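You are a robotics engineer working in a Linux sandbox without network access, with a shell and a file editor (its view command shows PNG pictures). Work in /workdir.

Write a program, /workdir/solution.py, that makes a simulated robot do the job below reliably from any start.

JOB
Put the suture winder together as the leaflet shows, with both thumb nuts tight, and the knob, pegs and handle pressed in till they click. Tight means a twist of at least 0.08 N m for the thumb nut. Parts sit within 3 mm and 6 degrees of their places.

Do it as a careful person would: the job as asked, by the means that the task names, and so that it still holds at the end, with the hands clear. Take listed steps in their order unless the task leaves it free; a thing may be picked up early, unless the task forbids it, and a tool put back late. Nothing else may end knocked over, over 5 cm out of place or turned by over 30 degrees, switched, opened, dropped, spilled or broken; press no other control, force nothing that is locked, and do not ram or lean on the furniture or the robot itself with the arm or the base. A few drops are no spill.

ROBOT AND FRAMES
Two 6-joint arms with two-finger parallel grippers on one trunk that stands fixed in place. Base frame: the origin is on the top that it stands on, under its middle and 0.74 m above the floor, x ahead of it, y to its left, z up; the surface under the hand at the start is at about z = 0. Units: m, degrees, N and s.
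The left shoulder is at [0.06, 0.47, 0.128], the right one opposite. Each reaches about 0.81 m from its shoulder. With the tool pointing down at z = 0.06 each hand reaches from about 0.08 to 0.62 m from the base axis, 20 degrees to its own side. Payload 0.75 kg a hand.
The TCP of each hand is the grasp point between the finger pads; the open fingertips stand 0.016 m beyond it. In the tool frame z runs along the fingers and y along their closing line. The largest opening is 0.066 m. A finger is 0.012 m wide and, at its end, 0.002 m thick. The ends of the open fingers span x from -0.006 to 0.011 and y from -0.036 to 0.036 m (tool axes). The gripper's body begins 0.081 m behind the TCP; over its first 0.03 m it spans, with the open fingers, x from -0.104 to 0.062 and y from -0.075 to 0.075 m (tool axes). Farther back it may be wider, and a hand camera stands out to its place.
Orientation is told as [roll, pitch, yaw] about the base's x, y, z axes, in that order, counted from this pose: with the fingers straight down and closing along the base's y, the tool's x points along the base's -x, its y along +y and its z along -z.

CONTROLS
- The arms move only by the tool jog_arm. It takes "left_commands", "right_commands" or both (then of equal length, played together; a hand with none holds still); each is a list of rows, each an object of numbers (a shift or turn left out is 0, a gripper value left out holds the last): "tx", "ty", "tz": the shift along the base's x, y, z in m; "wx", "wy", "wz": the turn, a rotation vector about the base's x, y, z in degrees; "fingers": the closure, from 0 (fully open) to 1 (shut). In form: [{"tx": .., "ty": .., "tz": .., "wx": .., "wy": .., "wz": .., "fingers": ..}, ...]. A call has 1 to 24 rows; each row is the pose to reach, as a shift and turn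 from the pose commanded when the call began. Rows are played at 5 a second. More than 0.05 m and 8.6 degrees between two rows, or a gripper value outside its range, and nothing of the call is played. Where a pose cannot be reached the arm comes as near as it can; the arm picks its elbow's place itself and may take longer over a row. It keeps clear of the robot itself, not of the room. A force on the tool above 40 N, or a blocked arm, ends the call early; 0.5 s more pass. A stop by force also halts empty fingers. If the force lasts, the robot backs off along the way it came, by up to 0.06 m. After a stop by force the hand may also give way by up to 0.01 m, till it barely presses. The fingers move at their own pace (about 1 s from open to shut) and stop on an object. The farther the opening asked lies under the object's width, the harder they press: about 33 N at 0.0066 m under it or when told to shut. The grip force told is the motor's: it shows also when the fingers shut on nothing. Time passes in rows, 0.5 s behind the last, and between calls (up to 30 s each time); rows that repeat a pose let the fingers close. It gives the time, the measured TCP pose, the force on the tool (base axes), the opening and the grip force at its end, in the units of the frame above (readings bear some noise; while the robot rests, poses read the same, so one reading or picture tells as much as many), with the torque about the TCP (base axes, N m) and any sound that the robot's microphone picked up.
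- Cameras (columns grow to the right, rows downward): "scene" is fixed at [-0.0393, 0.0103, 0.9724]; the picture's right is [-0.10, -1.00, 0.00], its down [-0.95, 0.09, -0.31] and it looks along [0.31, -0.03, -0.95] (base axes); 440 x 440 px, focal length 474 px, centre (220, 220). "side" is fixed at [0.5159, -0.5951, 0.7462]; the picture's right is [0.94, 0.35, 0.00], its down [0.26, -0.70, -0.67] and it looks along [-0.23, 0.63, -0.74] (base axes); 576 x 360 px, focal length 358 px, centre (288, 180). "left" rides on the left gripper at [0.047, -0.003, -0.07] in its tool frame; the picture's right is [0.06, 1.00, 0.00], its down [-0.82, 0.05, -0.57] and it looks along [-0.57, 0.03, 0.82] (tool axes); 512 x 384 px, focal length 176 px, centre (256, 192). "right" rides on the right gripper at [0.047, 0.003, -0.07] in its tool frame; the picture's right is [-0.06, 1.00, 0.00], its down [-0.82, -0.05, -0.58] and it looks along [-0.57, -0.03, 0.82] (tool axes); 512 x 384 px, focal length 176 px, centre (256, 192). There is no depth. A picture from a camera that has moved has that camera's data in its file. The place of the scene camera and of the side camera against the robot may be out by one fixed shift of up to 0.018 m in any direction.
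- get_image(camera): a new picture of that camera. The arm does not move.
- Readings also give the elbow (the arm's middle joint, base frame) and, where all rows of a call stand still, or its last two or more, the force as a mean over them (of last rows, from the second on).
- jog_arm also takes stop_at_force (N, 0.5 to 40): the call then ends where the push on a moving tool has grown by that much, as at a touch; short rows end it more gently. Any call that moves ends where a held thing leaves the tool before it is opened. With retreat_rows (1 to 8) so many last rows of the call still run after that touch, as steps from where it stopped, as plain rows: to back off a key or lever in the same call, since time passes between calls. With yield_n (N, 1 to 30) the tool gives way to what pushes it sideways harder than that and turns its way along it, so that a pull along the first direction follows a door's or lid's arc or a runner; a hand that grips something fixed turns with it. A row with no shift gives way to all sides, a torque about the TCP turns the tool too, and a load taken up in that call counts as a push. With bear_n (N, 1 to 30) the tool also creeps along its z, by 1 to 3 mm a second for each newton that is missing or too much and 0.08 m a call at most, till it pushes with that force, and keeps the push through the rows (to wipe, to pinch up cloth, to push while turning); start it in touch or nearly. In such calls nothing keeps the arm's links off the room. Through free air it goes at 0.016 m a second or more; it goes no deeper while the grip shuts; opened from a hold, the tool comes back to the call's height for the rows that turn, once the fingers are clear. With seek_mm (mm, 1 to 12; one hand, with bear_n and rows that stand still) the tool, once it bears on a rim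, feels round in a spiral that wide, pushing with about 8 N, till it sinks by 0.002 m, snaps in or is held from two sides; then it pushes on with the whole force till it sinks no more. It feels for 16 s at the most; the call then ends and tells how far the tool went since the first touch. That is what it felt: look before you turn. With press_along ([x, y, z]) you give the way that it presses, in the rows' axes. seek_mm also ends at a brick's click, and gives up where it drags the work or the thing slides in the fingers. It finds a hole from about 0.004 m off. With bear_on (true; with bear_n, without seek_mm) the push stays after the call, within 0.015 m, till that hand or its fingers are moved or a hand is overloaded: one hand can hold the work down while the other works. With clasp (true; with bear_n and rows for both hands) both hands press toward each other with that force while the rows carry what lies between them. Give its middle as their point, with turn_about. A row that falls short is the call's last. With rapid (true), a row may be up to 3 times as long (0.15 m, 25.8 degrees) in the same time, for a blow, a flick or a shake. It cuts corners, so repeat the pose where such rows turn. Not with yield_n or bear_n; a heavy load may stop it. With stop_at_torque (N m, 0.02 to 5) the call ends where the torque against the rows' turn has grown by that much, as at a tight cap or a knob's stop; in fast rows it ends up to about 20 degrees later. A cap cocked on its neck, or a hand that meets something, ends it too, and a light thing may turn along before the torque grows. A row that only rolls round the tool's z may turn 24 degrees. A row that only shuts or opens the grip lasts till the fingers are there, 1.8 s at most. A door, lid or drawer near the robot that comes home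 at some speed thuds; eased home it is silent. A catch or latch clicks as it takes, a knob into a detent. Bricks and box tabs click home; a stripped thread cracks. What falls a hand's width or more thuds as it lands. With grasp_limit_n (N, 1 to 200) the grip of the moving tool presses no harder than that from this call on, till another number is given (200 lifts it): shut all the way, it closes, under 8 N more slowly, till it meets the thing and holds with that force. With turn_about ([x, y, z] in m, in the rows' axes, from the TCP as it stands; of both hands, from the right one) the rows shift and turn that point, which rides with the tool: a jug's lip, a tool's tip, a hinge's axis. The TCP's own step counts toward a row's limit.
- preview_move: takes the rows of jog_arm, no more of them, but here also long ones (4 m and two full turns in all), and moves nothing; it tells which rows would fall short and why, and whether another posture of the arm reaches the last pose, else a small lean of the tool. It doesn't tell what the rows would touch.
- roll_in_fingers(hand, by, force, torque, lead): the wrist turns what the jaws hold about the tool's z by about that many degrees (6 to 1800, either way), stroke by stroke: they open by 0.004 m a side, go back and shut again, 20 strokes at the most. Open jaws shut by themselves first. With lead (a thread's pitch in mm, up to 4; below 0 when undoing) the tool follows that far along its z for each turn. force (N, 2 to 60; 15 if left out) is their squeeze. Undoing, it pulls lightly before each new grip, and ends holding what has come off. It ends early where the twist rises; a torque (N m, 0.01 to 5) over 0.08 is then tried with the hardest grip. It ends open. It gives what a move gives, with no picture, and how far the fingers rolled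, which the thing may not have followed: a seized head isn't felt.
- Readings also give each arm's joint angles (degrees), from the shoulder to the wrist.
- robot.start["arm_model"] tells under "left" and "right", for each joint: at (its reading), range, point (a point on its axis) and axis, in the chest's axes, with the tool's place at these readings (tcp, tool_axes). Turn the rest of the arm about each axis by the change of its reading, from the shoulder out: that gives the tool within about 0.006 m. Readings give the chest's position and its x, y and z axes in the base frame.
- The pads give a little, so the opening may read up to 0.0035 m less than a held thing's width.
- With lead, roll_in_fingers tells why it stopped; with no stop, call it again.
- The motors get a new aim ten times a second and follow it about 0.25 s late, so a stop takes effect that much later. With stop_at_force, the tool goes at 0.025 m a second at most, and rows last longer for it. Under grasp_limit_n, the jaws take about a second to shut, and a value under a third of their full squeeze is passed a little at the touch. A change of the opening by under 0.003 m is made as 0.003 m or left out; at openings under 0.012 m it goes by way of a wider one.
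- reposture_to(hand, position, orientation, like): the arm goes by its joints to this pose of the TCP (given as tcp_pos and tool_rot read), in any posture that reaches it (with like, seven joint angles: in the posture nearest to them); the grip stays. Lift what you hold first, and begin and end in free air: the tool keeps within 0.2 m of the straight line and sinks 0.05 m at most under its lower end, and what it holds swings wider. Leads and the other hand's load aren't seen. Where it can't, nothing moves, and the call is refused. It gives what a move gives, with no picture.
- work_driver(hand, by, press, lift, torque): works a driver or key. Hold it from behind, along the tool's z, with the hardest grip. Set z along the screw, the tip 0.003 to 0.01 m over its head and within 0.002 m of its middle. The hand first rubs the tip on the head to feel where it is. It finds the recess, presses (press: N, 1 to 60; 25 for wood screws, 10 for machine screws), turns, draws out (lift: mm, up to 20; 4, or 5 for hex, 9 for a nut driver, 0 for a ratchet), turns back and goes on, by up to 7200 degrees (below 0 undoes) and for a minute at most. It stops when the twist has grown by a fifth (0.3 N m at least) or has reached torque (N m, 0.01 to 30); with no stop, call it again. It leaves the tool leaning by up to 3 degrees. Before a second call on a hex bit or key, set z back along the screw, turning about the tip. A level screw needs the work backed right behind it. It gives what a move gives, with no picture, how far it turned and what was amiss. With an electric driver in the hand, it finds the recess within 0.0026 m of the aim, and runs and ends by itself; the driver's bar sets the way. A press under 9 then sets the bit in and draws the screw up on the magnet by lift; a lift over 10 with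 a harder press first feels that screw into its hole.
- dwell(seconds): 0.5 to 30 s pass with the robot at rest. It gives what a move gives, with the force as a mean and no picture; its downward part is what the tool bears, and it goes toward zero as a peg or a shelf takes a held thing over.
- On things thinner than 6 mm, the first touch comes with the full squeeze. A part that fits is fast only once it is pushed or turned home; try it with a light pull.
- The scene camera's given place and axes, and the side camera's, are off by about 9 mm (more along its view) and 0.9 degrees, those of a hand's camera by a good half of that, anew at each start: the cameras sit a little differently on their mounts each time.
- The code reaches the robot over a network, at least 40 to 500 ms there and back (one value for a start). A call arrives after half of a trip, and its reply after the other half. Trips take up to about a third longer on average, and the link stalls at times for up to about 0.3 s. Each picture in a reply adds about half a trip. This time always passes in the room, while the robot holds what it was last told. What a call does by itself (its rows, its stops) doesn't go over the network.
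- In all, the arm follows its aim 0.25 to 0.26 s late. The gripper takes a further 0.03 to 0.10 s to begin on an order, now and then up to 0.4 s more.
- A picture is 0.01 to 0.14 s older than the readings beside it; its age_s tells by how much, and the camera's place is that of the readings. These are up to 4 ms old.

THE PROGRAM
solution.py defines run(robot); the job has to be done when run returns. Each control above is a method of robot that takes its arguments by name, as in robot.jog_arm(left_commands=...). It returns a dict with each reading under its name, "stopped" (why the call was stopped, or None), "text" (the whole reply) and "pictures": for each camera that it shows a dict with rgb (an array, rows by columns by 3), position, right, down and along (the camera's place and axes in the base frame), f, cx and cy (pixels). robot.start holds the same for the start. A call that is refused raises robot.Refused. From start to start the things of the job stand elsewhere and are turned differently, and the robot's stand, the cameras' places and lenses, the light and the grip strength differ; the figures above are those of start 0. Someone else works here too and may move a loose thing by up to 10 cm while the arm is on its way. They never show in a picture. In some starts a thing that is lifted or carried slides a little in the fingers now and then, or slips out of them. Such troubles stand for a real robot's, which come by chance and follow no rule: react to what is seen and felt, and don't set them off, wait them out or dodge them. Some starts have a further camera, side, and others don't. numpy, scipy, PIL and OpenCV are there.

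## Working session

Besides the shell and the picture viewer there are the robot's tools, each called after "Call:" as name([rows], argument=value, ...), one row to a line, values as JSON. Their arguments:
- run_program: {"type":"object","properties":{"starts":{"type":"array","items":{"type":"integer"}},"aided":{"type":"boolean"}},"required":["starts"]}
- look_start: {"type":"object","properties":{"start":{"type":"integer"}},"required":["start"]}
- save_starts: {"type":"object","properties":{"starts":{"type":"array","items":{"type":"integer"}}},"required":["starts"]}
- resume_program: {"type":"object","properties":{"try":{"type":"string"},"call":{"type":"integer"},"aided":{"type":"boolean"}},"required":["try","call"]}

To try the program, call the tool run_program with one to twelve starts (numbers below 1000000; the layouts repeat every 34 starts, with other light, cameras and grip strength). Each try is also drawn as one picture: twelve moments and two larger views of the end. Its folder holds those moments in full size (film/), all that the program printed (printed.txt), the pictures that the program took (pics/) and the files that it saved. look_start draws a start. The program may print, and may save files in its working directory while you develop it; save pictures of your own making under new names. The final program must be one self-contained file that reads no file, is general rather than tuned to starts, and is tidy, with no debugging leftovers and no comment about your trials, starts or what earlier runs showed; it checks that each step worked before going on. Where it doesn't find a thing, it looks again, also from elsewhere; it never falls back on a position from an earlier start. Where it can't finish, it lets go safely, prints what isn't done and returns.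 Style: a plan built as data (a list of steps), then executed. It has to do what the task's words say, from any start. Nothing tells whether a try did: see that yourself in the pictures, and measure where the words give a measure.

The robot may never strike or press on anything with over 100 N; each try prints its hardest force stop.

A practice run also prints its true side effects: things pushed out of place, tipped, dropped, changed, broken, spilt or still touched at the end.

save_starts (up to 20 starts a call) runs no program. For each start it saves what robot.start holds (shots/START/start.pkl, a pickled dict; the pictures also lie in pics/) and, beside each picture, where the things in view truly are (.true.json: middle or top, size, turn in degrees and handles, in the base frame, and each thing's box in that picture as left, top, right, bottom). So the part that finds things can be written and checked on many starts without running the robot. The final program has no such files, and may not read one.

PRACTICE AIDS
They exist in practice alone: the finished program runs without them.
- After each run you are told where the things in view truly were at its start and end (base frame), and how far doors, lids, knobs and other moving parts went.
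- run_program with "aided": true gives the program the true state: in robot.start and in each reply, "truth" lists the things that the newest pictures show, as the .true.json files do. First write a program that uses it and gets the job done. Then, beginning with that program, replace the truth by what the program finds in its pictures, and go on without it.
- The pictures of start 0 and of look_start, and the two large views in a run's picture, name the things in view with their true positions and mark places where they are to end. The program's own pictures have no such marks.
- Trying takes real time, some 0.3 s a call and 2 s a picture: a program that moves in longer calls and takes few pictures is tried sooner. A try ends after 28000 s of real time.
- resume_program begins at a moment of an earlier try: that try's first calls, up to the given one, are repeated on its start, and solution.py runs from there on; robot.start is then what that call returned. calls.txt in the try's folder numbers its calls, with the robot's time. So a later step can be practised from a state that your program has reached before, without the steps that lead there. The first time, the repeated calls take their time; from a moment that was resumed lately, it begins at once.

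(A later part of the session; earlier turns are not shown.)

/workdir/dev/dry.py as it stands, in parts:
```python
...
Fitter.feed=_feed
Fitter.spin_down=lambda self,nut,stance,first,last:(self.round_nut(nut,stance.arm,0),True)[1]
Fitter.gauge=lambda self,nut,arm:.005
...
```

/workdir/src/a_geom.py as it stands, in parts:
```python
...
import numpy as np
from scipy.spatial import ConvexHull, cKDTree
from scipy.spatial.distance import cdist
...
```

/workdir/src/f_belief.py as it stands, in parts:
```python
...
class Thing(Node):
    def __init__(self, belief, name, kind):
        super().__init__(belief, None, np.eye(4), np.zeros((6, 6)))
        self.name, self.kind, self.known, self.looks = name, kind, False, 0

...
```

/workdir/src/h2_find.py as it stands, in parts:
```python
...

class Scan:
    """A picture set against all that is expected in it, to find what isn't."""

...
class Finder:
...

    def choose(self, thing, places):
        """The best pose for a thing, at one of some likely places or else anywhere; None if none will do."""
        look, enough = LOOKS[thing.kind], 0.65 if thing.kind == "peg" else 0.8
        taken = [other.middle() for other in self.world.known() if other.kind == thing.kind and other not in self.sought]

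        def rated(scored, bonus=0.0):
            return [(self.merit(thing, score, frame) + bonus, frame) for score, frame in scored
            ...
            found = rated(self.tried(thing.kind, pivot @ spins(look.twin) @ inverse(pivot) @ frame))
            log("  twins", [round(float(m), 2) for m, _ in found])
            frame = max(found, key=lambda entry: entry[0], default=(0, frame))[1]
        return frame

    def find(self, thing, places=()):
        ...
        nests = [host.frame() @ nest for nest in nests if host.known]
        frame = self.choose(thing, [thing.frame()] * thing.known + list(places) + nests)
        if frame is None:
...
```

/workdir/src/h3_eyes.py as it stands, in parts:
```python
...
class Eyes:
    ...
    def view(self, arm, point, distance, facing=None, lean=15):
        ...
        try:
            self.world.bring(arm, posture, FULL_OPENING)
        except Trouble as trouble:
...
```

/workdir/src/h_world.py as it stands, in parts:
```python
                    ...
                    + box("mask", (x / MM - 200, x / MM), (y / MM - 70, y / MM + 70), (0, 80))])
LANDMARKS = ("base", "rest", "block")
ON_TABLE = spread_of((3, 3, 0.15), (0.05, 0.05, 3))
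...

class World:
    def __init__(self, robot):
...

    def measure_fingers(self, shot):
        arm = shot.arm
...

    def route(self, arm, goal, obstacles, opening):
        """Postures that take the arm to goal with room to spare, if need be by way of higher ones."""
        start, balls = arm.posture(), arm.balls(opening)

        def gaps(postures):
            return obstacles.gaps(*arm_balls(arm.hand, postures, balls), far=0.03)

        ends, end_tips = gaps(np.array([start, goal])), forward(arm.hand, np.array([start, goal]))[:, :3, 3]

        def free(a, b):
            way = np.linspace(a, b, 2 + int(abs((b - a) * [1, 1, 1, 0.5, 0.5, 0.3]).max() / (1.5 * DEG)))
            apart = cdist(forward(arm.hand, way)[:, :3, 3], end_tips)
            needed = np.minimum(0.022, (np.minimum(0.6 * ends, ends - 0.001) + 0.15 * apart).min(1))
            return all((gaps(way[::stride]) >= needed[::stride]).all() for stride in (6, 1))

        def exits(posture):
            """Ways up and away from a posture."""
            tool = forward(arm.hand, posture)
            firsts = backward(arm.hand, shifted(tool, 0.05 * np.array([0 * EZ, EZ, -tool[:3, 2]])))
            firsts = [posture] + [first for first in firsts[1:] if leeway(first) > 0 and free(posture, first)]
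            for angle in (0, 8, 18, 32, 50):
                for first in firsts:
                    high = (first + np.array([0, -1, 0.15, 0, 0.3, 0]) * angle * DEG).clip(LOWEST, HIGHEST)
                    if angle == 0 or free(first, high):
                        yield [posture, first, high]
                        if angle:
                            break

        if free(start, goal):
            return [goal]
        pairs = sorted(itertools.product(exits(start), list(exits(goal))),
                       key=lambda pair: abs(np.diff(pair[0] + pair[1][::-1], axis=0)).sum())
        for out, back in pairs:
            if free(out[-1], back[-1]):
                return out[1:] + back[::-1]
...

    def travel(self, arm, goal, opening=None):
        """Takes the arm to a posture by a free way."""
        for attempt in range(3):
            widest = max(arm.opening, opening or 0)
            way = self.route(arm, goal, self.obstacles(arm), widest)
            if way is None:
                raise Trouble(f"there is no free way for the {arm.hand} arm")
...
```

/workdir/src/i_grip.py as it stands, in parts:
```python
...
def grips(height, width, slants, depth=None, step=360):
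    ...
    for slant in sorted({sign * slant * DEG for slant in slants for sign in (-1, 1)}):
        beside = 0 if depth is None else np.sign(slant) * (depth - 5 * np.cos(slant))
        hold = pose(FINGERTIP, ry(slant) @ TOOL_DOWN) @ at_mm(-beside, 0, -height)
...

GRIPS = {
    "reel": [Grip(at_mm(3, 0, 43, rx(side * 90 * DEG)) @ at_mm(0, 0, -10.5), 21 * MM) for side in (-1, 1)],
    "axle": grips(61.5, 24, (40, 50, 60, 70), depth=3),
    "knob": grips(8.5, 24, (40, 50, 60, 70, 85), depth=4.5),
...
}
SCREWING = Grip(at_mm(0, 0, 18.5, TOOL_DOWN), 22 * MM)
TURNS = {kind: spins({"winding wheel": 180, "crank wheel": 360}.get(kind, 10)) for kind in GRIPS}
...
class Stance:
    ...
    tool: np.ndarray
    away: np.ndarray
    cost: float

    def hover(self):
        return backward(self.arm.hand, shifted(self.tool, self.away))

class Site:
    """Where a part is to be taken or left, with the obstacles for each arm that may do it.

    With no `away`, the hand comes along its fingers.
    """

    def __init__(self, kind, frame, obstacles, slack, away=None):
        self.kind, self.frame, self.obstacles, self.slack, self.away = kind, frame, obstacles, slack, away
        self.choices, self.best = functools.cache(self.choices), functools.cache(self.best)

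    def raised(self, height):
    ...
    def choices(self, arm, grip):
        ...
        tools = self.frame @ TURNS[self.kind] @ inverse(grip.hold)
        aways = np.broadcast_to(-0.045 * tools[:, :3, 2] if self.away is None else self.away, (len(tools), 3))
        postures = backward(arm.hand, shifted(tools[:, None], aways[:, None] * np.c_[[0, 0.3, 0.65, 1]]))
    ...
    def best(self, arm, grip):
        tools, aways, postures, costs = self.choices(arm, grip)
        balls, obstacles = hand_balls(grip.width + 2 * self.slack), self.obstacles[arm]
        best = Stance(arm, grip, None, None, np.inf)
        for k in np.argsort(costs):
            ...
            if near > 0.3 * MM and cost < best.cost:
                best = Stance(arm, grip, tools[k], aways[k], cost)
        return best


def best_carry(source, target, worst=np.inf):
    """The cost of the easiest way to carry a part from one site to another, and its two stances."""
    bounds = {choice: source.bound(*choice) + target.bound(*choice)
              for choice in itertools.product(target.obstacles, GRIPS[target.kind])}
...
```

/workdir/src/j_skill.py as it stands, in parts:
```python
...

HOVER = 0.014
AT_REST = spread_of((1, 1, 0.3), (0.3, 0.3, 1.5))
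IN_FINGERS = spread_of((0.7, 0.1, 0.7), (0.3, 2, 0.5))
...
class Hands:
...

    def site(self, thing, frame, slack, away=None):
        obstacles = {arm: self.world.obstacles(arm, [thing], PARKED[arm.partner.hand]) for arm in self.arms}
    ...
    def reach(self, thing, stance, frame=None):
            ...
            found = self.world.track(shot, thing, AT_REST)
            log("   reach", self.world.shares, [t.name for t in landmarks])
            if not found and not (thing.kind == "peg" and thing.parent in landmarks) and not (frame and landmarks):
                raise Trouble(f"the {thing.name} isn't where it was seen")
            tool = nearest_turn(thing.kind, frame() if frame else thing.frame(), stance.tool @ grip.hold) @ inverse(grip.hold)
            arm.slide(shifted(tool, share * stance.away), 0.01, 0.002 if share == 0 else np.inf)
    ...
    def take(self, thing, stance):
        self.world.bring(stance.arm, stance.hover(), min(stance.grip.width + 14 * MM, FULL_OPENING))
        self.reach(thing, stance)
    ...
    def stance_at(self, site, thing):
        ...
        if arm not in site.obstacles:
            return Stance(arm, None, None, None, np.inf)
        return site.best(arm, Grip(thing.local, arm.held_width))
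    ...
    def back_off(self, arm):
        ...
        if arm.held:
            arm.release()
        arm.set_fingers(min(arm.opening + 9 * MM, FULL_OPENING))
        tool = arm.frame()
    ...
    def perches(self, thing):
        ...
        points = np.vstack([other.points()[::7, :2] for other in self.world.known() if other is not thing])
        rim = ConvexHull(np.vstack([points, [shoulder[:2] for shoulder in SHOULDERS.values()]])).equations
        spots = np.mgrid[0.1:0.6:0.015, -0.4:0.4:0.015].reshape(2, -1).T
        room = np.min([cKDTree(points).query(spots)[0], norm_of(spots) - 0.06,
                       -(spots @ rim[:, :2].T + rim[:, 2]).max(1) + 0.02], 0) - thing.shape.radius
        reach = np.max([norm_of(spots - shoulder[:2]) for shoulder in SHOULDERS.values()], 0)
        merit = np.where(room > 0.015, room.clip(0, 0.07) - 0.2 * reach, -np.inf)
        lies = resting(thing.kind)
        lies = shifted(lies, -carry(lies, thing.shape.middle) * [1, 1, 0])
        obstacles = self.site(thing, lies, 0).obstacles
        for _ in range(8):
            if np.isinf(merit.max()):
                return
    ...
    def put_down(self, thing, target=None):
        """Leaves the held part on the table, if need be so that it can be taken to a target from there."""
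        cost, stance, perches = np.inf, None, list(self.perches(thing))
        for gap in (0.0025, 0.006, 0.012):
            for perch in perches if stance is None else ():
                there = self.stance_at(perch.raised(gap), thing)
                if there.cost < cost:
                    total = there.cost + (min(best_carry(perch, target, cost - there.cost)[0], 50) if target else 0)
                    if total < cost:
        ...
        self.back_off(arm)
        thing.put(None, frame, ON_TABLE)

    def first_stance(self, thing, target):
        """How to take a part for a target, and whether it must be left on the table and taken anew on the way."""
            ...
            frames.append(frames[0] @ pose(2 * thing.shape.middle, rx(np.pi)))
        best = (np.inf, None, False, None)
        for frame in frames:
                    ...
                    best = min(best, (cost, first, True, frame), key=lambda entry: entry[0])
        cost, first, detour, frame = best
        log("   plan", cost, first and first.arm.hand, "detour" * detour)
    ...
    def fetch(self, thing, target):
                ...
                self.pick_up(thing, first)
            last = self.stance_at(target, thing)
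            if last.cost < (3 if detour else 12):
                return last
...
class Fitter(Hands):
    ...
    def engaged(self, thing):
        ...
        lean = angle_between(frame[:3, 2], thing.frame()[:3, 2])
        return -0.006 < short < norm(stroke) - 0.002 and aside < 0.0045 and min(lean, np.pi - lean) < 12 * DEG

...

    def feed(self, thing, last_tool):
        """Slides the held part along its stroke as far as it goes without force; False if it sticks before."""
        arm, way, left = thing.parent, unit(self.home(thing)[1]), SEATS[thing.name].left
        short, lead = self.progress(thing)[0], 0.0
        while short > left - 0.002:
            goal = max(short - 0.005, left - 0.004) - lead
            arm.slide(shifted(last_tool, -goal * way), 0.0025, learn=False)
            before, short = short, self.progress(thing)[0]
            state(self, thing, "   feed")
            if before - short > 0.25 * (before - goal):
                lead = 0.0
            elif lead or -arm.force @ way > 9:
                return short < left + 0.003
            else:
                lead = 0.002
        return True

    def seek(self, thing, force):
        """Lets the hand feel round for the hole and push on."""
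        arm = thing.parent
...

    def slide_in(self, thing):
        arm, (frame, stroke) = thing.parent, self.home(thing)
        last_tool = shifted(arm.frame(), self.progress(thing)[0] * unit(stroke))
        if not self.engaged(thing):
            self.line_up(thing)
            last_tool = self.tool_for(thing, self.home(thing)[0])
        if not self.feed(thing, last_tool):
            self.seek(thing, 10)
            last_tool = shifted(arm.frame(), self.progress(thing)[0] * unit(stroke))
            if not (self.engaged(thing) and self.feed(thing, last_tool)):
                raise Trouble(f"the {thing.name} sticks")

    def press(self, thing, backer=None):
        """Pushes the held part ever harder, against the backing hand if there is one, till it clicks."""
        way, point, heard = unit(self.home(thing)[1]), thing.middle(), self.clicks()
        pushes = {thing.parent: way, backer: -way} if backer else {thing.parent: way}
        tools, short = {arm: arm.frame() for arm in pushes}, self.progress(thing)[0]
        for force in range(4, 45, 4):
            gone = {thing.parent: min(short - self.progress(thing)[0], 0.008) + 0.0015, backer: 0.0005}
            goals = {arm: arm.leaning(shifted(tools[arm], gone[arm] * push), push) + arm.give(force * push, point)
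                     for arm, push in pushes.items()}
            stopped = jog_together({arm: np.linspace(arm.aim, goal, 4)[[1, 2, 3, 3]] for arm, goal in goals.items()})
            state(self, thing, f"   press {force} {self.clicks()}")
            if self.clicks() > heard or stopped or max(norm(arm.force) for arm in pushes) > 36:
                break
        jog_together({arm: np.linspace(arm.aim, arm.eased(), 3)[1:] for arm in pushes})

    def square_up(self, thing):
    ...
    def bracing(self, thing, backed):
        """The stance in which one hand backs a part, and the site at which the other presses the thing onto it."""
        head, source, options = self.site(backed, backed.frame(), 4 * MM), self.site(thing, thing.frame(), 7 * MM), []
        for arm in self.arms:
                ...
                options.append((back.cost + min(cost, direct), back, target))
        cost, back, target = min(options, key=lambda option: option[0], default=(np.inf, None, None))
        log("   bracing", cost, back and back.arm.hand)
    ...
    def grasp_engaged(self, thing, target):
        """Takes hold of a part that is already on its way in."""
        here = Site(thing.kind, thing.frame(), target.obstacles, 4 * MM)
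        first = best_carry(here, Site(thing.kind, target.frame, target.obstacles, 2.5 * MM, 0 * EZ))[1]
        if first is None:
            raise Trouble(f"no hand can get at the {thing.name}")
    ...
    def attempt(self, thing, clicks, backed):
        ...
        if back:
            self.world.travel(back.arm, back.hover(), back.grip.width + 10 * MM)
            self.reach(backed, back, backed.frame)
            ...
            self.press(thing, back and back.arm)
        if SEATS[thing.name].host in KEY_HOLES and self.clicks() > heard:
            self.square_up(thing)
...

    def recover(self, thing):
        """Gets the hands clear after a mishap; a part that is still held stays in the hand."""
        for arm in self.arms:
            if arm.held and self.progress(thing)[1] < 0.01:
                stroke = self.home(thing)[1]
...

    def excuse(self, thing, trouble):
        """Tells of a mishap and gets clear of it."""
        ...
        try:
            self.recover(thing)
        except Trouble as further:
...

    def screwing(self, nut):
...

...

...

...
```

View /workdir/tmp/a.png

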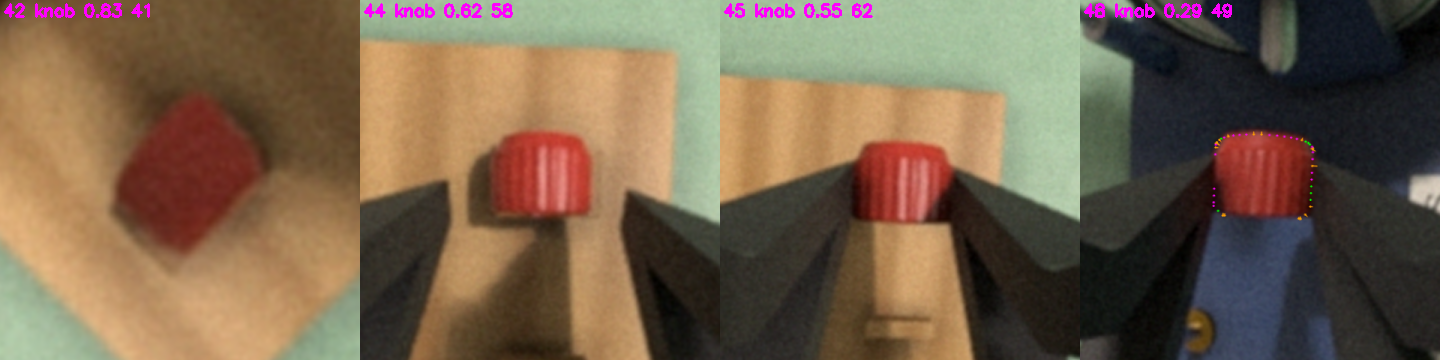

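```bash
cd /workdir; cp -r src tmp/src_ctx6; cat tools/ed.py; cat > tmp/e6.py <<'E'
import sys;sys.path.insert(0,'/workdir/tools')
from ed import sub
sub('src/a_geom.py',("from scipy.spatial import ConvexHull","from scipy.sparse.csgraph import dijkstra\nfrom scipy.spatial import ConvexHull"))
sub('src/h_world.py',
(("    def route(self","    def travel(self"),'''    def route(self, arm, goal, obstacles, opening):
        """Postures that take the arm to goal with room to spare: the shortest way over a map of possible stops."""
        start, balls = arm.posture(), arm.balls(opening)

        def gaps(postures):
            return obstacles.gaps(*arm_balls(arm.hand, postures, balls), far=0.03)

        ends, end_tools = gaps(np.array([start, goal])), forward(arm.hand, np.array([start, goal]))

        def spare(postures):
            """Near the ends of the way there need be no more room than at the ends."""
            apart = cdist(forward(arm.hand, postures)[:, :3, 3], end_tools[:, :3, 3])
            return gaps(postures) - np.minimum(0.022, (np.minimum(0.6 * ends, ends - 0.001) + 0.15 * apart).min(1))

        def free(a, b):
            way = np.linspace(a, b, 2 + int(abs((b - a) * SWEEP).max() / (1.5 * DEG)))
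            return all(spare(way[::stride]).min() >= 0 for stride in (6, 1))

        if free(start, goal):
            return [goal]
        chance, stops = np.random.default_rng(0), []
        for tool, posture in zip(end_tools, (start, goal)):
            ways = np.vstack([EZ, -tool[:3, 2], 0.6 * (rz(np.arange(6) * 60 * DEG) @ [1, 0, 1])])
            stops += list(backward(arm.hand, shifted(tool, np.vstack([0.05 * ways, 0.12 * ways[:2]]))))
            stops += list(posture + np.outer((8, 18, 32, 50), [0, -1, 0.15, 0, 0.3, 0]) * DEG)
        for count in (0, 60, 300):
            stops += list(start + chance.random((count, 1)) * (goal - start) + chance.normal(size=(count, 6)) * 0.35)
            places = np.array([stop for stop in stops if leeway(stop) > 0] + [start])
            places = np.vstack([start, goal, places[spare(places) >= 0]])
            if way := shortest_way(cdist(places * SWEEP, places * SWEEP) + 0.05, lambda a, b: free(*places[[a, b]])):
                return places[way]
        return None

'''),
('''class World:''','''def shortest_way(lengths, passable):
    """The stops on the shortest way from stop 0 to stop 1; a link is only checked when a way needs it."""
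    passable = functools.cache(passable)
    for _ in range(300):
        before, way = dijkstra(lengths, indices=0, return_predecessors=True)[1], [1]
        while way[-1] > 0:
            way.append(int(before[way[-1]]))
        if way[-1] < 0:
            break
        blocked = next((link for link in zip(way, way[1:]) if not passable(*sorted(link))), None)
        if blocked is None:
            return way[-2::-1]
        lengths[blocked] = lengths[blocked[::-1]] = 0
    return []


class World:'''),
('''LANDMARKS = (''','''SWEEP = np.array([1, 1, 1, 0.5, 0.5, 0.3])
LANDMARKS = ('''))
sub('src/h3_eyes.py',("self.world.bring(arm, posture, FULL_OPENING)","self.world.bring(arm, posture, None if arm.held else FULL_OPENING)"))
sub('src/f_belief.py',("self.name, self.kind, self.known, self.looks = name, kind, False, 0","self.name, self.kind, self.looks = name, kind, 0\n        self.known = self.ends_known = False"))
sub('src/h2_find.py',
("    def choose(self, thing, places):\n","    def choose(self, thing, places, trusted):\n"),
('''None if none will do."""
''','''None if none will do.

        Where it matches a trusted pose, that tells which end of it is which.
        """
'''),
('''            log("  twins", [round(float(m), 2) for m, _ in found])
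            frame = max(found, key=lambda entry: entry[0], default=(0, frame))[1]
''','''            log("  twins", [round(float(m), 2) for m, _ in found])
            frame = max(found, key=lambda entry: entry[0] + 0.6 * any(alike(thing, entry[1], at) for at in trusted),
                        default=(0, frame))[1]
'''),
("frame = self.choose(thing, [thing.frame()] * thing.known + list(places) + nests)",
 "places = list(places) + nests\n        frame = self.choose(thing, [thing.frame()] * thing.known + places, [thing.frame()] * thing.ends_known + places)"),
('''class Scan:''','''def alike(thing, frame, other):
    """Whether two poses have a thing at about the same spot with its axis the same way."""
    return frame[:3, 2] @ other[:3, 2] > 0.85 and norm(carry(frame - other, thing.shape.middle)) < 0.012


class Scan:'''))
sub('src/i_grip.py',
("(depth - 5 * np.cos(slant))","(depth - 5 * abs(np.cos(slant)))"),
('''GRIPS = {''','''def end_grips(length, depth):
    """Grips from end to end of a part, with the fingertips `depth` past its axis."""
    return [Grip(at_mm(3, 0, 16 - depth, rx(side * 90 * DEG)) @ at_mm(0, 0, -length / 2), length * MM)
            for side in (-1, 1)]


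# Grips for fitting a part, and further ones that only do for moving it to where it can be taken anew.
GRIPS = {'''),
('''    "reel": [Grip(at_mm(3, 0, 43, rx(side * 90 * DEG)) @ at_mm(0, 0, -10.5), 21 * MM) for side in (-1, 1)],
    "axle": grips(61.5, 24, (40, 50, 60, 70), depth=3),''','''    "reel": end_grips(21, -27),
    "axle": grips(61.5, 24, (40, 50, 60, 70), depth=3) + grips(63.5, 24, (80, 90), depth=3),'''),
(("SCREWING = Grip(","TURNS = "),'''SPARE_GRIPS = {
    "reel": end_grips(21, -34),
    "axle": grips(61, 24, (0, 20, 105, 120, 135), depth=2.5) + grips(40, 7.8, (60, 75, 90, 105, 120), depth=2.5),
    "knob": grips(8.5, 24, (0, 20, 100, 120, 140, 160, 180), depth=3) + end_grips(18, 1),
    "roller": grips(10, 24, range(0, 181, 20), depth=5) + end_grips(20, -5),
    "winding wheel": grips(21, 26, (20, 45), depth=2, step=20),
    "crank wheel": grips(21, 26, (20, 45), depth=2, step=20),
    "nut": grips(6, 22, range(0, 181, 20), depth=4) + end_grips(12, -4),
    "peg": [grip for height in (12, 31, 50) for grip in grips(height, 7, range(50, 131, 20), depth=2.3)],
    "handle": grips(28, 16, range(45, 136, 15), depth=3) + end_grips(44, 3.5),
}
NUT_MIDDLE = np.array([0, 0, 11]) * MM
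SCREWING = {tilt: Grip(pose(NUT_MIDDLE, ry(tilt * DEG) @ TOOL_DOWN) @ at_mm(0, 0, -7.5), 22 * MM)
            for tilt in range(-16, 17, 4)}
'''),
('''    away: np.ndarray
    cost: float
''','''    away: np.ndarray
    opening: float
    cost: float
'''),
('''    With no `away`, the hand comes along its fingers.
    """

    def __init__(self, kind, frame, obstacles, slack, away=None):
        self.kind, self.frame, self.obstacles, self.slack, self.away = kind, frame, obstacles, slack, away
        self.choices, self.best = functools.cache(self.choices), functools.cache(self.best)
''','''    The open fingers need `slack` on each side. `away` leads to where the hand hovers: a shift, or a distance back
    along the fingers.
    """

    def __init__(self, kind, frame, obstacles, slack, away):
        self.kind, self.frame, self.obstacles, self.slack, self.away = kind, frame, obstacles, slack, away
        self.choices, self.best = functools.cache(self.choices), functools.cache(self.best)
'''),
("np.broadcast_to(-0.045 * tools[:, :3, 2] if self.away is None else self.away, (len(tools), 3))","-self.away * tools[:, :3, 2] if np.isscalar(self.away) else np.tile(self.away, (len(tools), 1))"),
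('''        balls, obstacles = hand_balls(grip.width + 2 * self.slack), self.obstacles[arm]
        best = Stance(arm, grip, None, None, np.inf)''','''        opening = min(grip.width + 2 * self.slack, FULL_OPENING)
        balls, obstacles, best = hand_balls(opening), self.obstacles[arm], NO_STANCE'''),
("Stance(arm, grip, tools[k], aways[k], cost)\n        return best\n","""Stance(arm, grip, tools[k], aways[k], opening, cost)
        return best

    def stances(self, grips):
        \"\"\"The best stance for each arm and grip that has one, the cheapest first.\"\"\"
        found = (self.best(arm, grip) for arm in self.obstacles for grip in grips)
        return sorted((stance for stance in found if stance is not NO_STANCE), key=lambda stance: stance.cost)

    def match(self, stances, worst=np.inf):
        \"\"\"The easiest carry between here and one of some stances elsewhere: its cost, and its stances here and there.\"\"\"
        best = (np.inf, None, None)
        for there in stances:
            choice = (there.arm, there.grip)
            if there.cost < worst and there.arm in self.obstacles and there.cost + self.bound(*choice) < worst:
                if there.cost + self.best(*choice).cost < worst:
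                    worst = there.cost + self.best(*choice).cost
                    best = (worst, self.best(*choice), there)
        return best
"""),
("class Site:","NO_STANCE = Stance(None, None, None, None, 0.0, np.inf)\n\n\nclass Site:"))
s=open('src/i_grip.py').read();open('src/i_grip.py','w').write(s[:s.index('\n\ndef best_carry')])
E
python3 tmp/e6.py; tail -5 src/i_grip.py
```

```text
def sub(p,*pairs):
    p='/workdir/src/'+p if not p.startswith('/') else p
    s=open(p).read()
    for a,b in pairs:
        if isinstance(a,tuple): i=s.index(a[0]);j=s.index(a[1],i) if a[1] else len(s);s=s[:i]+b+s[j:]
        else:
            assert a in s,(p,a);s=s.replace(a,b)
    open(p,'w').write(s)
        first = source.best(*choice)
        if first.cost + target.bound(*choice) < worst and first.cost + target.best(*choice).cost < worst:
            worst = first.cost + target.best(*choice).cost
            best = (worst, first, target.best(*choice))
    return bestTraceback (most recent call last):
  File "/workdir/tmp/e6.py", line 3, in <module>
    sub('src/a_geom.py',("from scipy.spatial import ConvexHull","from scipy.sparse.csgraph import dijkstra\nfrom scipy.spatial import ConvexHull"))
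    ~~~^^^^^^^^^^^^^^^^^^^^^^^^^^^^^^^^^^^^^^^^^^^^^^^^^^^^^^^^^^^^^^^^^^^^^^^^^^^^^^^^^^^^^^^^^^^^^^^^^^^^^^^^^^^^^^^^^^^^^^^^^^^^^^^^^^^^^^^^^^^^
  File "/workdir/tools/ed.py", line 3, in sub
    s=open(p).read()
      ~~~~^^^
FileNotFoundError: [Errno 2] No such file or directory: '/workdir/src/src/a_geom.py'
```

```bash
cd /workdir; sed -i "s#sub('src/#sub('#" tmp/e6.py; python3 tmp/e6.py; tail -3 src/i_grip.py; cat > tmp/e7.py <<'E'
import sys;sys.path.insert(0,'/workdir/tools')
from ed import sub
sub('j_skill.py',
("HOVER = 0.014\n","HOVER, ROOMY, TIGHT_SPOT = 0.012, (7 * MM, 0.045), (4 * MM, 0.024)\n"),
("def site(self, thing, frame, slack, away=None):","def site(self, thing, frame, slack, away):"),
('''            log("   reach", self.world.shares, [t.name for t in landmarks])
''','''            log("   reach", self.world.shares, [t.name for t in landmarks])
            if not arm.partner.held and LOOKS[thing.kind].twin < 360 and self.world.turn_round(shot, thing):
                raise Trouble(f"the {thing.name} lies the other way round")
'''),
("stance.hover(), min(stance.grip.width + 14 * MM, FULL_OPENING))","stance.hover(), stance.opening)"),
("return Stance(arm, None, None, None, np.inf)","return NO_STANCE"),
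(("        spots = np.mgrid[0.1:0.6","        reach = np.max("),'''        spots = np.mgrid[-0.2:0.6:0.015, -0.4:0.4:0.015].reshape(2, -1).T
        room = np.min([cKDTree(points).query(spots)[0], norm_of(spots) - 0.06, cdist(spots, feet).min(1) - 0.12,
                       -(spots @ rim[:, :2].T + rim[:, 2]).max(1) + 0.03], 0) - thing.shape.radius
'''),
('''        rim = ConvexHull(np.vstack([points, [shoulder[:2] for shoulder in SHOULDERS.values()]])).equations
''','''        feet = np.array(list(SHOULDERS.values()))[:, :2]
        rim = ConvexHull(np.vstack([points, feet])).equations
'''),
('''        reach = np.max([norm_of(spots - shoulder[:2]) for shoulder in SHOULDERS.values()], 0)
        merit = np.where(room > 0.015, room.clip(0, 0.07) - 0.2 * reach, -np.inf)
''','''        merit = np.where(room > 0.012, room.clip(0, 0.07) - 0.2 * cdist(spots, feet).max(1), -np.inf)
'''),
("self.site(thing, lies, 0).obstacles","self.site(thing, lies, *ROOMY).obstacles"),
("        for _ in range(8):\n            if np.isinf","        for _ in range(10):\n            if np.isinf"),
('''        cost, stance, perches = np.inf, None, list(self.perches(thing))
''','''        cost, stance, perches = np.inf, None, list(self.perches(thing))
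        lasts = target.stances(GRIPS[thing.kind]) if target else []
'''),
("(min(best_carry(perch, target, cost - there.cost)[0], 50) if target else 0)","(min(perch.match(lasts, cost - there.cost)[0], 50) if lasts else 0)"),
('''        thing.put(None, frame, ON_TABLE)
''','''        thing.put(None, frame, ON_TABLE)
        thing.ends_known = True
'''),
(("        best = (np.inf, None, False, None)","        cost, first, detour, frame = best"),'''        best, lasts = (np.inf, None, False, None), target.stances(GRIPS[thing.kind])
        onward = functools.cache(lambda: sorted(((perch.match(lasts)[0] + 2.5, perch) for perch in self.perches(thing)),
                                                key=lambda entry: entry[0]))
        for (handicap, room), frame in itertools.product(((0, ROOMY), (1.5, TIGHT_SPOT)), frames):
            source = self.site(thing, frame, *room)
            cost, first, _ = source.match(lasts, best[0] - handicap)
            if first:
                best = (cost + handicap, first, False, frame)
            if best[0] > handicap + 3.5:
                firsts = source.stances(GRIPS[thing.kind] + SPARE_GRIPS[thing.kind] * bool(handicap))
                for further, perch in onward():
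                    cost, _, first = perch.match(firsts, best[0] - handicap - further if further < np.inf else 0)
                    if first:
                        best = (cost + handicap + further, first, True, frame)
'''),
('''            if last.cost < (3 if detour else 12):''','''            if not detour and last.cost < 12:'''),
("            last = self.stance_at(target, thing)\n","            last = self.stance_at(target, thing)\n"),
# fitting
('''        return -0.006 < short < norm(stroke) - 0.002 and aside < 0.0045 and''','''        aside /= 2 if isinstance(thing.parent, Arm) else 1
        return -0.006 < short < norm(stroke) - 0.002 and aside < 0.0045 and'''),
(("    def feed(self","    def seek(self"),'''    def feed(self, thing, last_tool):
        """Slides the held part along its stroke as far as it goes without force; False if it sticks before."""
        arm, way, left = thing.parent, unit(self.home(thing)[1]), SEATS[thing.name].left
        short, heard, stalls, steer = self.progress(thing)[0], self.clicks(), 0, np.zeros(3)
        while short > left - 0.002 and self.clicks() == heard:
            goal = max(short - 0.005, left - 0.004) - (0, 0.002, 0.001, 0.003)[stalls]
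            arm.slide(shifted(last_tool, steer - goal * way), 0.0025, learn=False)
            before, short = short, self.progress(thing)[0]
            state(self, thing, "   feed")
            stalls = 0 if before - short > 0.25 * (before - goal) else stalls + 1
            if stalls and short < left + 0.003 and (stalls > 1 or arm.force[2] > 9):
                return True
            if stalls > 3:
                return False
            astray = (last_tool @ thing.local - thing.frame())[:3, 3]
            steer = (0.7 * steer + 0.6 * (astray - way * (astray @ way))).clip(-0.002, 0.002)
        return True

'''),
(("    def slide_in(self","    def press(self"),'''    def slide_in(self, thing):
        arm, way, heard = thing.parent, unit(self.home(thing)[1]), self.clicks()
        last_tool = shifted(arm.frame(), self.progress(thing)[0] * way)
        if not self.engaged(thing):
            self.line_up(thing)
            last_tool = self.tool_for(thing, self.home(thing)[0])
        for _ in range(2):
            if self.feed(thing, last_tool):
                return
            self.seek(thing, 8)
            self.glance(arm)
            if self.clicks() > heard:
                return
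            if not self.engaged(thing):
                break
            last_tool = shifted(arm.frame(), self.progress(thing)[0] * way)
            if SEATS[thing.name].host == "base":
                last_tool = self.tool_for(thing, self.home(thing)[0])
        if not (self.engaged(thing) and self.feed(thing, last_tool)):
            raise Trouble(f"the {thing.name} sticks")

'''),
('''            if self.clicks() > heard or stopped or max(norm(arm.force) for arm in pushes) > 36:
                break
        jog_together({arm: np.linspace(arm.aim, arm.eased(), 3)[1:] for arm in pushes})
''','''            astray = self.progress(thing)[0] < -0.005 or self.progress(thing)[1] > 0.012
            if self.clicks() > heard or stopped or astray or max(norm(arm.force) for arm in pushes) > 36:
                break
        jog_together({arm: np.linspace(arm.aim, arm.eased(), 3)[1:] for arm in pushes})
        if self.clicks() == heard:
            raise Trouble(f"the {thing.name} doesn't click")
'''),
(("        head, source, options = self.site(backed","        cost, back, target = min(options"),'''        heads = self.site(backed, backed.frame(), 4 * MM, 0.035).stances(GRIPS[backed.kind])
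        source, options = self.site(thing, thing.frame(), *ROOMY), []
        for arm in self.arms:
            for back in [back for back in heads if back.arm is arm.partner][:5]:
                target = self.home_site(thing)
                target.obstacles = {arm: self.world.obstacles(arm, [thing], backward(back.arm.hand, back.tool))}
                if lasts := target.stances(GRIPS[thing.kind]):
                    direct = self.stance_at(target, thing).cost if thing.parent in self.arms else source.match(lasts)[0]
                    options.append((back.cost + min(lasts[0].cost + 4, direct), back, target))
'''),
('''        here = Site(thing.kind, thing.frame(), target.obstacles, 4 * MM)
        first = best_carry(here, Site(thing.kind, target.frame, target.obstacles, 2.5 * MM, 0 * EZ))[1]
''','''        lasts = Site(thing.kind, target.frame, target.obstacles, 2.5 * MM, 0.0).stances(GRIPS[thing.kind])
        first = Site(thing.kind, thing.frame(), target.obstacles, 4 * MM, 0.03).match(lasts)[1]
'''),
("back.hover(), back.grip.width + 10 * MM)","back.hover(), back.opening)"),
('''        if SEATS[thing.name].host in KEY_HOLES and self.clicks() > heard:''','''        if SEATS[thing.name].host in KEY_HOLES:'''),
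('''                if not (seen or clicked or isinstance(thing.parent, Arm)):
                    if SEATS[name].host in KEY_HOLES:
                        self.eyes.find_holes(self.things[SEATS[name].host])
''','''                if not clicked and SEATS[name].host in KEY_HOLES:
                    self.eyes.find_holes(self.things[SEATS[name].host])
                if not (seen or clicked or isinstance(thing.parent, Arm)):
'''),
('''            if arm.held and self.progress(thing)[1] < 0.01:''','''            if arm.held and clicked:
                self.back_off(arm)
            elif arm.held and self.progress(thing)[1] < 0.02:'''),
("def recover(self, thing):","def recover(self, thing, clicked):"),
("a part that is still held stays in the hand.","a part that is still held stays in the hand unless it has clicked."),
("def excuse(self, thing, trouble):","def excuse(self, thing, trouble, clicked=False):"),
("self.recover(thing)","self.recover(thing, clicked)"),
("                self.excuse(thing, trouble)\n                seen","                self.excuse(thing, trouble, clicks and self.clicks() > heard)\n                seen"),
(("    def screwing(self","    def gauge(self"),'''    def screwing(self, nut):
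        """A stance over a nut, as upright as can be, and the span through which the last joint can turn there."""
        site, options = self.site(nut, nut.frame(), 5 * MM, 0.025), []
        rolls = np.linspace(LOWEST[5], HIGHEST[5], 85)[2:-2]
        for arm, (tilt, grip) in itertools.product(self.arms, SCREWING.items()):
            if (stance := site.best(arm, grip)).cost < np.inf:
                posture = backward(arm.hand, stance.tool)
                balls = arm_balls(arm.hand, np.c_[np.tile(posture[:5], (len(rolls), 1)), rolls], BODY_BALLS)
                free = (site.obstacles[arm].gaps(*balls) > 6 * MM) & (abs(tilt * np.sin(rolls - posture[5])) < 4.5)
                span = max((list(run) for fits, run in itertools.groupby(range(len(rolls)), free.__getitem__) if fits),
                           key=len, default=[0])
                if len(span) > 6:
                    options.append((stance.cost + 16 / len(span) + abs(tilt) / 8, stance, *rolls[span][[0, -1]]))
        if not options:
            raise Trouble(f"no hand has room to turn the {nut.name}")
        cost, stance, first, last = min(options, key=lambda option: option[0])
        log("   screwing", cost, stance and stance.arm.hand, first / DEG, last / DEG, np.arccos(-stance.tool[2, 2]) / DEG)
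        return stance, first, last

'''),
(("    def round_nut(self","    def firm(self"),'''    def round_nut(self, nut, stance, height):
        """Centres the open fingers on a nut that is some way up its stud."""
        arm = stance.arm
        rotation = align(arm.frame()[:3, 2], stance.tool[:3, 2]) @ arm.frame()[:3, :3]
        middle = self.home(nut)[0][:3, 3] + (7.5 * MM + max(height, 0.001)) * EZ
        tool = pose(middle - rotation @ NUT_MIDDLE, rotation)
        if norm(difference(tool, arm.frame())[:3]) > 1.5 * MM:
            arm.slide(tool, 0.008, 1.5 * MM)

'''),
("            self.round_nut(nut, arm, height)\n            self.close","            self.round_nut(nut, stance, height)\n            self.close"),
("arm.roll(last - first - 12 * DEG, stop_at_torque=0.08)","arm.roll(min(last, HIGHEST[5] - 20 * DEG) - first, stop_at_torque=0.08)"),
("max(arm.posture()[5] - first, 90 * DEG)","max(arm.posture()[5] - first, 0.3 * (last - first))"),
("            arm.set_fingers(SCREWING.width + 10 * MM)\n            if tight and","            arm.set_fingers(stance.opening)\n            if tight and"),
('''        self.round_nut(nut, arm, height)
        self.hold(nut, stance)
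''','''        self.round_nut(nut, stance, height)
        self.close(nut, stance)
        nut.put(arm, nut.frame(), IN_FINGERS)
        arm.held, arm.held_width = nut, stance.grip.width
'''),
("        arm.release()\n        arm.set_fingers(SCREWING.width + 10 * MM)","        arm.release()\n        arm.set_fingers(stance.opening)"),
(("        self.world.bring(arm, stance.hover(), SCREWING","        for _ in range(3):\n            if self.spin_down"),'''        self.world.bring(arm, stance.hover(), stance.opening)
        self.round_nut(nut, stance, self.gauge(nut, arm) + 0.014)
'''))
sub('h_world.py',('''    def measure_fingers(self, shot):''','''    def turn_round(self, shot, thing):
        """Believes a lying part to be the other way round if its outline fits clearly better so; tells if it is."""
        frame = thing.frame()
        pivot = pose(carry(frame, np.array(LOOKS[thing.kind].anchor) * MM))
        turned = pivot @ pose(rotation=rz(np.pi)) @ inverse(pivot) @ frame
        shares = [self.outline_fit(shot, thing, guess).share for guess in (frame, turned)]
        log("   ends", np.array(shares))
        if abs(frame[2, 2]) < 0.5 and shares[1] > max(shares[0] + 0.12, 0.7):
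            thing.put(None, turned, ON_TABLE)
            thing.ends_known = True
            return True
        return False

    def measure_fingers(self, shot):'''))
E
python3 tmp/e7.py; sed -i 's/self.round_nut(nut,stance.arm,0)/self.round_nut(nut,stance,0)/; s/^World.measure=.*/&\nWorld.turn_round=lambda *a:False/' dev/dry.py; export OMP_NUM_THREADS=1 OPENBLAS_NUM_THREADS=1; timeout 575 python3 dev/dry.py 4 6 10 11 15 17 19 20 23 26 > tmp/dry.txt; cut -c1-620 tmp/dry.txt | head -40
```

```text
                    worst = there.cost + self.best(*choice).cost
                    best = (worst, self.best(*choice), there)
        return best
 4 rer:l0.5 axa:l1.3 knk:l4.8D,r1.6 ror:l0.6 wiw:r0.2 crw:r0.2 fin:r0.9 fin:r0.6 sen:r0.5 sen:r0.5 hah:r7.0D,r2.3 fip:r0.5 sep:r0.3 31s
 6 rer:l0.3 axa:l1.2 knk:l4.7D,r1.5 ror:l0.5 wiw:r0.8 crw:r0.4 fin:r0.4 fin:r0.5 sen:r0.4 sen:r0.5 hah:r6.9D,r2.2[15s] fip:r0.3 sep:r0.3 32s
10 rer:r1.2 axa:r5.6D,l0.9 knk:r1.7 ror:r0.9 wiw:l1.2 crw:l1.4 fin:l0.6 fin:r0.5 sen:l1.1,l1.1FAIL ('Mishap with the second nut: there is no free way for the left arm.',) ('Skipping a view: there is no free way for the left arm.',) ('no close view of', 'second nut')[26s] sen:r0.5 hah:l7.3D,r2.4[16s] fip:l0.4 sep:l0.6 70s
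11 rer:l0.2 axa:l3.0 knk:l3.2 ror:r0.4 wiw:r0.4 crw:r1.1 fin:r0.6 fin:l0.6 sen:r1.4 sen:l0.5 hah:l2.6 fip:r0.4 sep:r0.8 15s
15 rer:l1.0 axa:l5.1D,r1.8 knk:l1.2 ror:l0.8 wiw:r0.6 crw:r0.4 fin:r1.1 fin:l0.5 sen:r0.7 sen:l0.5 hah:r3.0 fip:r0.8 sep:r1.2 17s
17 rer:l0.3 axa:l6.0D,r2.7 knk:l1.3 ror:r0.8 wiw:r0.2 crw:r0.8 fin:r0.4 fin:r0.5 sen:r0.7 sen:r0.7 hah:r7.8D,r2.9[22s] fip:r0.3 sep:r0.4 41s
19 rer:l0.2 axa:l1.3 knk:l4.7D,r1.5 ror:l0.5 wiw:r0.2 crw:r0.2 fin:r0.7 fin:r0.6 sen:r1.1 sen:r0.5 hah:r8.5D,r2.7[16s] fip:r0.3 sep:r0.4 35s
20 rer:l0.5 axa:l2.3 knk:r2.3 ror:l0.4 wiw:r0.2 crw:r0.2 fin:r1.0 fin:r0.5 sen:r0.4 sen:r0.6 hah:r7.2D,r2.5 fip:r0.3 sep:r0.3 30s
23 rer:l1.1 axa:l3.9D,r0.5 knk:l2.3 ror:r0.9 wiw:r1.6 crw:r3.1D,l0.2 fin:r1.9 fin:l1.4 sen:l0.5 sen:l0.6 hah:r6.1D,l2.3 fip:r2.0 sep:r1.3 28s
26 rer:l3.0D,r0.3 axa:l3.8D,r0.6 knk:l2.0 ror:r0.5 wiw:r0.5 crw:r1.0 fin:r0.9 fin:r2.5 sen:r1.4 sen:l0.7 hah:l2.2 fip:r1.4 sep:r0.6 15s
```

```bash
cd /workdir; cat > tmp/d3.py <<'E'
import sys;sys.argv=['x']
exec(open('/workdir/dev/dry.py').read())
w=world_at(10);f=Fitter(w)
for act,n,o in PLAN[:8]: f.fix(w.things[n])
t=w.things['second nut'];a=w.arms['left']
st,_=f.first_stance(t,f.home_site(t));q=st.hover();ob=w.obstacles(a);P=builtins.print
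P(a.posture()/DEG,q/DEG)
way=np.linspace(a.posture(),q,20);P((ob.gaps(*arm_balls('left',way,a.balls()),far=.03)/MM).round())
for r,z in itertools.product((.25,.3,.35,.4),(.3,.35,.4)):
    ws=np.radians(np.arange(-10,-165,-10));T=pose(SHOULDERS['left']*[1,1,0]+np.c_[r*np.cos(ws),r*np.sin(ws),0*ws+z],rz(ws)@ry(-20*DEG)@TOOL_DOWN);Q=backward('left',T)
    P(r,z,(Q[0]/DEG).round(),(ob.gaps(*arm_balls('left',Q,a.balls()),far=.03)/MM).round().astype(int))
E
python3 tmp/d3.py 2>&1 | cut -c1-200 | head -30
```

```text
[ -7.13 -19.09  89.89   0.   109.2   -7.13] [-147.74    3.41  120.35  -17.52   58.86  104.72]
[ 30.  30.  30.  25.  15.  15.  24.  30.  30.  30.  21.  20.  25.  30.  30.   7.  -9. -18.  -8.  26.]
0.25 0.3 [-10. -32. 108.  -0.  84.   0.] [  30  -44 -132 -207 -266 -307 -330 -334 -319 -334 -330 -307 -266 -207 -132  -44]
0.25 0.35 [-10. -29.  96.  -0.  93.   0.] [  30  -26 -106 -173 -225 -261 -281 -282 -266 -282 -281 -261 -225 -173 -106  -26]
0.25 0.4 [-10. -25.  82.  -0. 103.   0.] [  30    2  -65 -120 -162 -191 -204 -202 -184 -202 -204 -191 -162 -120  -65    2]
0.3 0.3 [-10. -23. 101.   0.  82.  -0.] [  30   12  -49 -100 -139 -164 -175 -172 -153 -172 -175 -164 -139 -100  -49   12]
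0.3 0.35 [-10. -20.  89.   0.  91.  -0.] [  30   29  -24  -68 -101 -121 -128 -122 -103 -122 -128 -121 -101  -68  -24   29]
0.3 0.4 [-10. -16.  75.   0. 101.  -0.] [ 30  30  18 -14 -36 -48 -49 -39 -19 -39 -49 -48 -36 -14  18  30]
0.35 0.3 [-10. -14.  93.  -0.  80.   0.] [ 30  30  30  14  -3 -10  -8   4  13   2  -8 -10  -3  14  30  30]
0.35 0.35 [-10. -11.  81.  -0.  90.   0.] [30 30 30 30 30 30 30 30 13  2 30 30 30 30 30 30]
0.35 0.4 [-10.  -7.  66.  -0. 101.   0.] [30 30 30 30 30 30 30 30 14  3 30 30 30 30 30 30]
0.4 0.3 [-10.  -4.  84.  -0.  81.   0.] [  30   30   30   30   30   30   30   30  -17  -45   23   30   30   23  -12 -138]
0.4 0.35 [-10.  -2.  70.  -0.  91.   0.] [  30   30   30   30   30   30   30   30  -17  -47   23   30   30   30  -12 -138]
0.4 0.4 [-10.   4.  53.  -0. 103.   0.] [  30   30   30   30   30   30   30   30  -16  -43   23   30   30   30  -12 -138]
```

```bash
cd /workdir; python3 - <<'E'
import sys;sys.path.insert(0,'/workdir/tools')
from ed import sub
sub('h_world.py',
("np.minimum(0.022, (np.minimum","np.minimum(room, (np.minimum"),
("def route(self, arm, goal, obstacles, opening):","def route(self, arm, goal, obstacles, opening, room):"),
("        for count in (0, 60, 300):\n","""        stops += [np.r_[waist, np.radians([-10, 78, 0, 100, roll])] for waist in np.linspace(start[0], goal[0], 5)
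                  for roll in (-90, 0, 90)]
        for count in (0, 60, 300):
"""),
("""            widest = max(arm.opening, opening or 0)
            way = self.route(arm, goal, self.obstacles(arm), widest)
""","""            widest, obstacles = max(arm.opening, opening or 0), self.obstacles(arm)
            ways = (self.route(arm, goal, obstacles, widest, room) for room in (0.022, 0.012))
            way = next((way for way in ways if way is not None), None)
"""))
E
export OMP_NUM_THREADS=1 OPENBLAS_NUM_THREADS=1; timeout 578 python3 dev/dry.py > tmp/dry.txt; grep -E "FAIL|\(|EXC" tmp/dry.txt | cut -c1-620; cut -c1-190 tmp/dry.txt | sed 's/ ror.*fin:/ /' | head -40
```

```text
10 rer:r1.2 axa:r5.6D,l0.9 knk:r1.7 ror:r0.9 wiw:l1.2 crw:l1.4 fin:l0.6 fin:r0.5 sen:l1.1,r0.4FAIL ('Mishap with the second nut: there is no free way for the left arm.',)[21s] sen:r0.5 hah:l7.3D,r2.4 fip:l0.4 sep:l0.6 53s
 0 rer:l0.3 axa:l1.4 knk:l1.4 l0.5 sen:r0.4 sen:r0.5 hah:r5.4 fip:r0.3 sep:r0.6 23s
 1 rer:l0.3 axa:l1.4 knk:l4.8D,r2.0 r0.6 sen:r0.6 sen:r0.5 hah:r2.9 fip:r0.4 sep:r0.3 20s
 2 rer:l0.2 axa:l1.6 knk:r3.4 r0.5 sen:r0.6 sen:r0.5 hah:r2.3 fip:r0.3 sep:r0.3 13s
 3 rer:l0.2 axa:l1.2 knk:l4.5D,r1.4 r0.6 sen:r0.4 sen:r0.5 hah:r2.2 fip:r0.4 sep:r0.3 16s
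 4 rer:l0.5 axa:l1.3 knk:l4.8D,r1.6 r0.6 sen:r0.5 sen:r0.5 hah:r7.0D,r2.3 fip:r0.5 sep:r0.3 29s
 5 rer:l3.2D,r0.2 axa:l5.4D,r0.6 knk:l2.2 l0.6 sen:r1.7 sen:l0.5 hah:r6.7D,l3.0 fip:r0.3 sep:r0.4 33s
 6 rer:l0.3 axa:l1.2 knk:l4.7D,r1.5 r0.5 sen:r0.4 sen:r0.5 hah:r6.9D,r2.2 fip:r0.3 sep:r0.3 25s
 7 rer:l0.5 axa:l2.9 knk:l1.4 l0.5 sen:r0.4 sen:l0.6 hah:r8.5D,l4.5 fip:r0.4 sep:r0.4 26s
 8 rer:l0.4 axa:l1.2 knk:r2.3 r0.5 sen:r0.4 sen:r0.5 hah:r6.0D,r2.3 fip:r0.3 sep:r0.4 21s
 9 rer:l0.3 axa:l1.2 knk:l1.7 r0.6 sen:r0.9 sen:l1.2 hah:r2.9 fip:r0.4 sep:r0.4 12s
10 rer:r1.2 axa:r5.6D,l0.9 knk:r1.7 r0.5 sen:l1.1,r0.4FAIL ('Mishap with the second nut: there is no free way for the left arm.',)[21s] sen:r0.5 hah:l
11 rer:l0.2 axa:l3.0 knk:l3.2 l0.6 sen:r1.4 sen:l0.5 hah:l2.6 fip:r0.4 sep:r0.8 12s
12 rer:l0.9 axa:l3.8D,r0.6 knk:l1.8 l0.8 sen:l1.7 sen:l0.5 hah:l2.3 fip:l1.1 sep:r1.9 18s
13 rer:l0.5 axa:l1.6 knk:r2.1 r0.6 sen:r0.4 sen:r0.5 hah:r2.1 fip:r0.3 sep:r0.4 9s
14 rer:l0.7 axa:l4.8D,r1.4 knk:l1.5 r0.5 sen:r0.6 sen:r0.7 hah:r3.2 fip:r0.3 sep:r0.3 14s
15 rer:l1.0 axa:l5.1D,r1.8 knk:l1.2 l0.5 sen:r0.7 sen:l0.5 hah:r3.0 fip:r0.8 sep:r1.2 12s
16 rer:l0.2 axa:l1.5 knk:l5.1D,r1.7 r0.5 sen:r0.5 sen:r0.5 hah:r6.0D,r2.3 fip:r0.5 sep:r0.6 28s
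17 rer:l0.3 axa:l6.0D,r2.7 knk:l1.3 r0.5 sen:r0.7 sen:r0.7 hah:r7.8D,r2.9[16s] fip:r0.3 sep:r0.4 29s
18 rer:l0.3 axa:l1.1 knk:l4.7D,r1.6 r0.8 sen:r0.5 sen:r0.6 hah:r3.7 fip:r0.9 sep:r0.4 18s
19 rer:l0.2 axa:l1.3 knk:l4.7D,r1.5 r0.6 sen:r1.1 sen:r0.5 hah:r8.5D,r2.7 fip:r0.3 sep:r0.4 27s
20 rer:l0.5 axa:l2.3 knk:r2.3 r0.5 sen:r0.4 sen:r0.6 hah:r7.2D,r2.5 fip:r0.3 sep:r0.3 23s
21 rer:l0.3 axa:l1.3 knk:r3.2 r0.6 sen:r0.5 sen:r0.6 hah:r2.2 fip:r0.3 sep:r0.5 9s
22 rer:l0.3 axa:l1.3 knk:l4.5D,r1.4 r0.6 sen:r0.6 sen:r0.5 hah:r5.9D,r2.2 fip:r0.3 sep:r0.4 23s
23 rer:l1.1 axa:l3.9D,r0.5 knk:l2.3 l1.4 sen:l0.5 sen:l0.6 hah:r6.1D,l2.3 fip:r2.0 sep:r1.3 23s
24 rer:l0.2 axa:l1.4 knk:l5.3D,r1.8 l0.6 sen:r0.8 sen:r0.5 hah:r2.7 fip:r0.5 sep:r0.4 14s
25 rer:l1.1 axa:l4.1D,r0.8 knk:l2.0 l0.5 sen:r1.0 sen:l0.5 hah:r6.5D,l2.5 fip:r0.9 sep:r0.3 22s
26 rer:l3.0D,r0.3 axa:l3.8D,r0.6 knk:l2.0 r2.5 sen:r1.4 sen:l0.7 hah:l2.2 fip:r1.4 sep:r0.6 12s
27 rer:l0.3 axa:l1.1 knk:l4.7D,r1.6 r0.6 sen:r0.7 sen:r0.5 hah:r5.9D,r2.2 fip:r0.4 sep:r0.3 24s
28 rer:l0.3 axa:l1.2 knk:l4.8D,r1.6 r0.6 sen:r0.5 sen:r0.6 hah:r2.2 fip:r0.4 sep:r0.3 13s
29 rer:l3.1D,r0.2 axa:l3.9D,r0.6 knk:l1.8 l0.6 sen:r0.7 sen:l0.5 hah:r7.5D,l2.7 fip:r0.3 sep:r0.6 26s
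30 rer:l0.5 axa:l1.1 knk:l4.8D,r1.6 r0.6 sen:r0.5 sen:r0.6 hah:r7.3D,r2.7 fip:r0.4 sep:r0.3 25s
31 rer:l0.3 axa:l1.5 knk:l1.7 l0.5 sen:r0.7 sen:l0.6 hah:r7.0D,l3.4 fip:r0.6 sep:r1.2 22s
32 rer:l0.3 axa:l1.1 knk:l4.8D,r1.6 r0.6 sen:r0.4 sen:r0.5 hah:r6.0D,r2.3 fip:r0.4 sep:r0.3 27s
33 rer:l0.3 axa:l1.3 knk:l4.5D,r1.4 r0.6 sen:r0.5 sen:r0.6 hah:r6.1D,r2.2 fip:r0.3 sep:r0.4 24s
```

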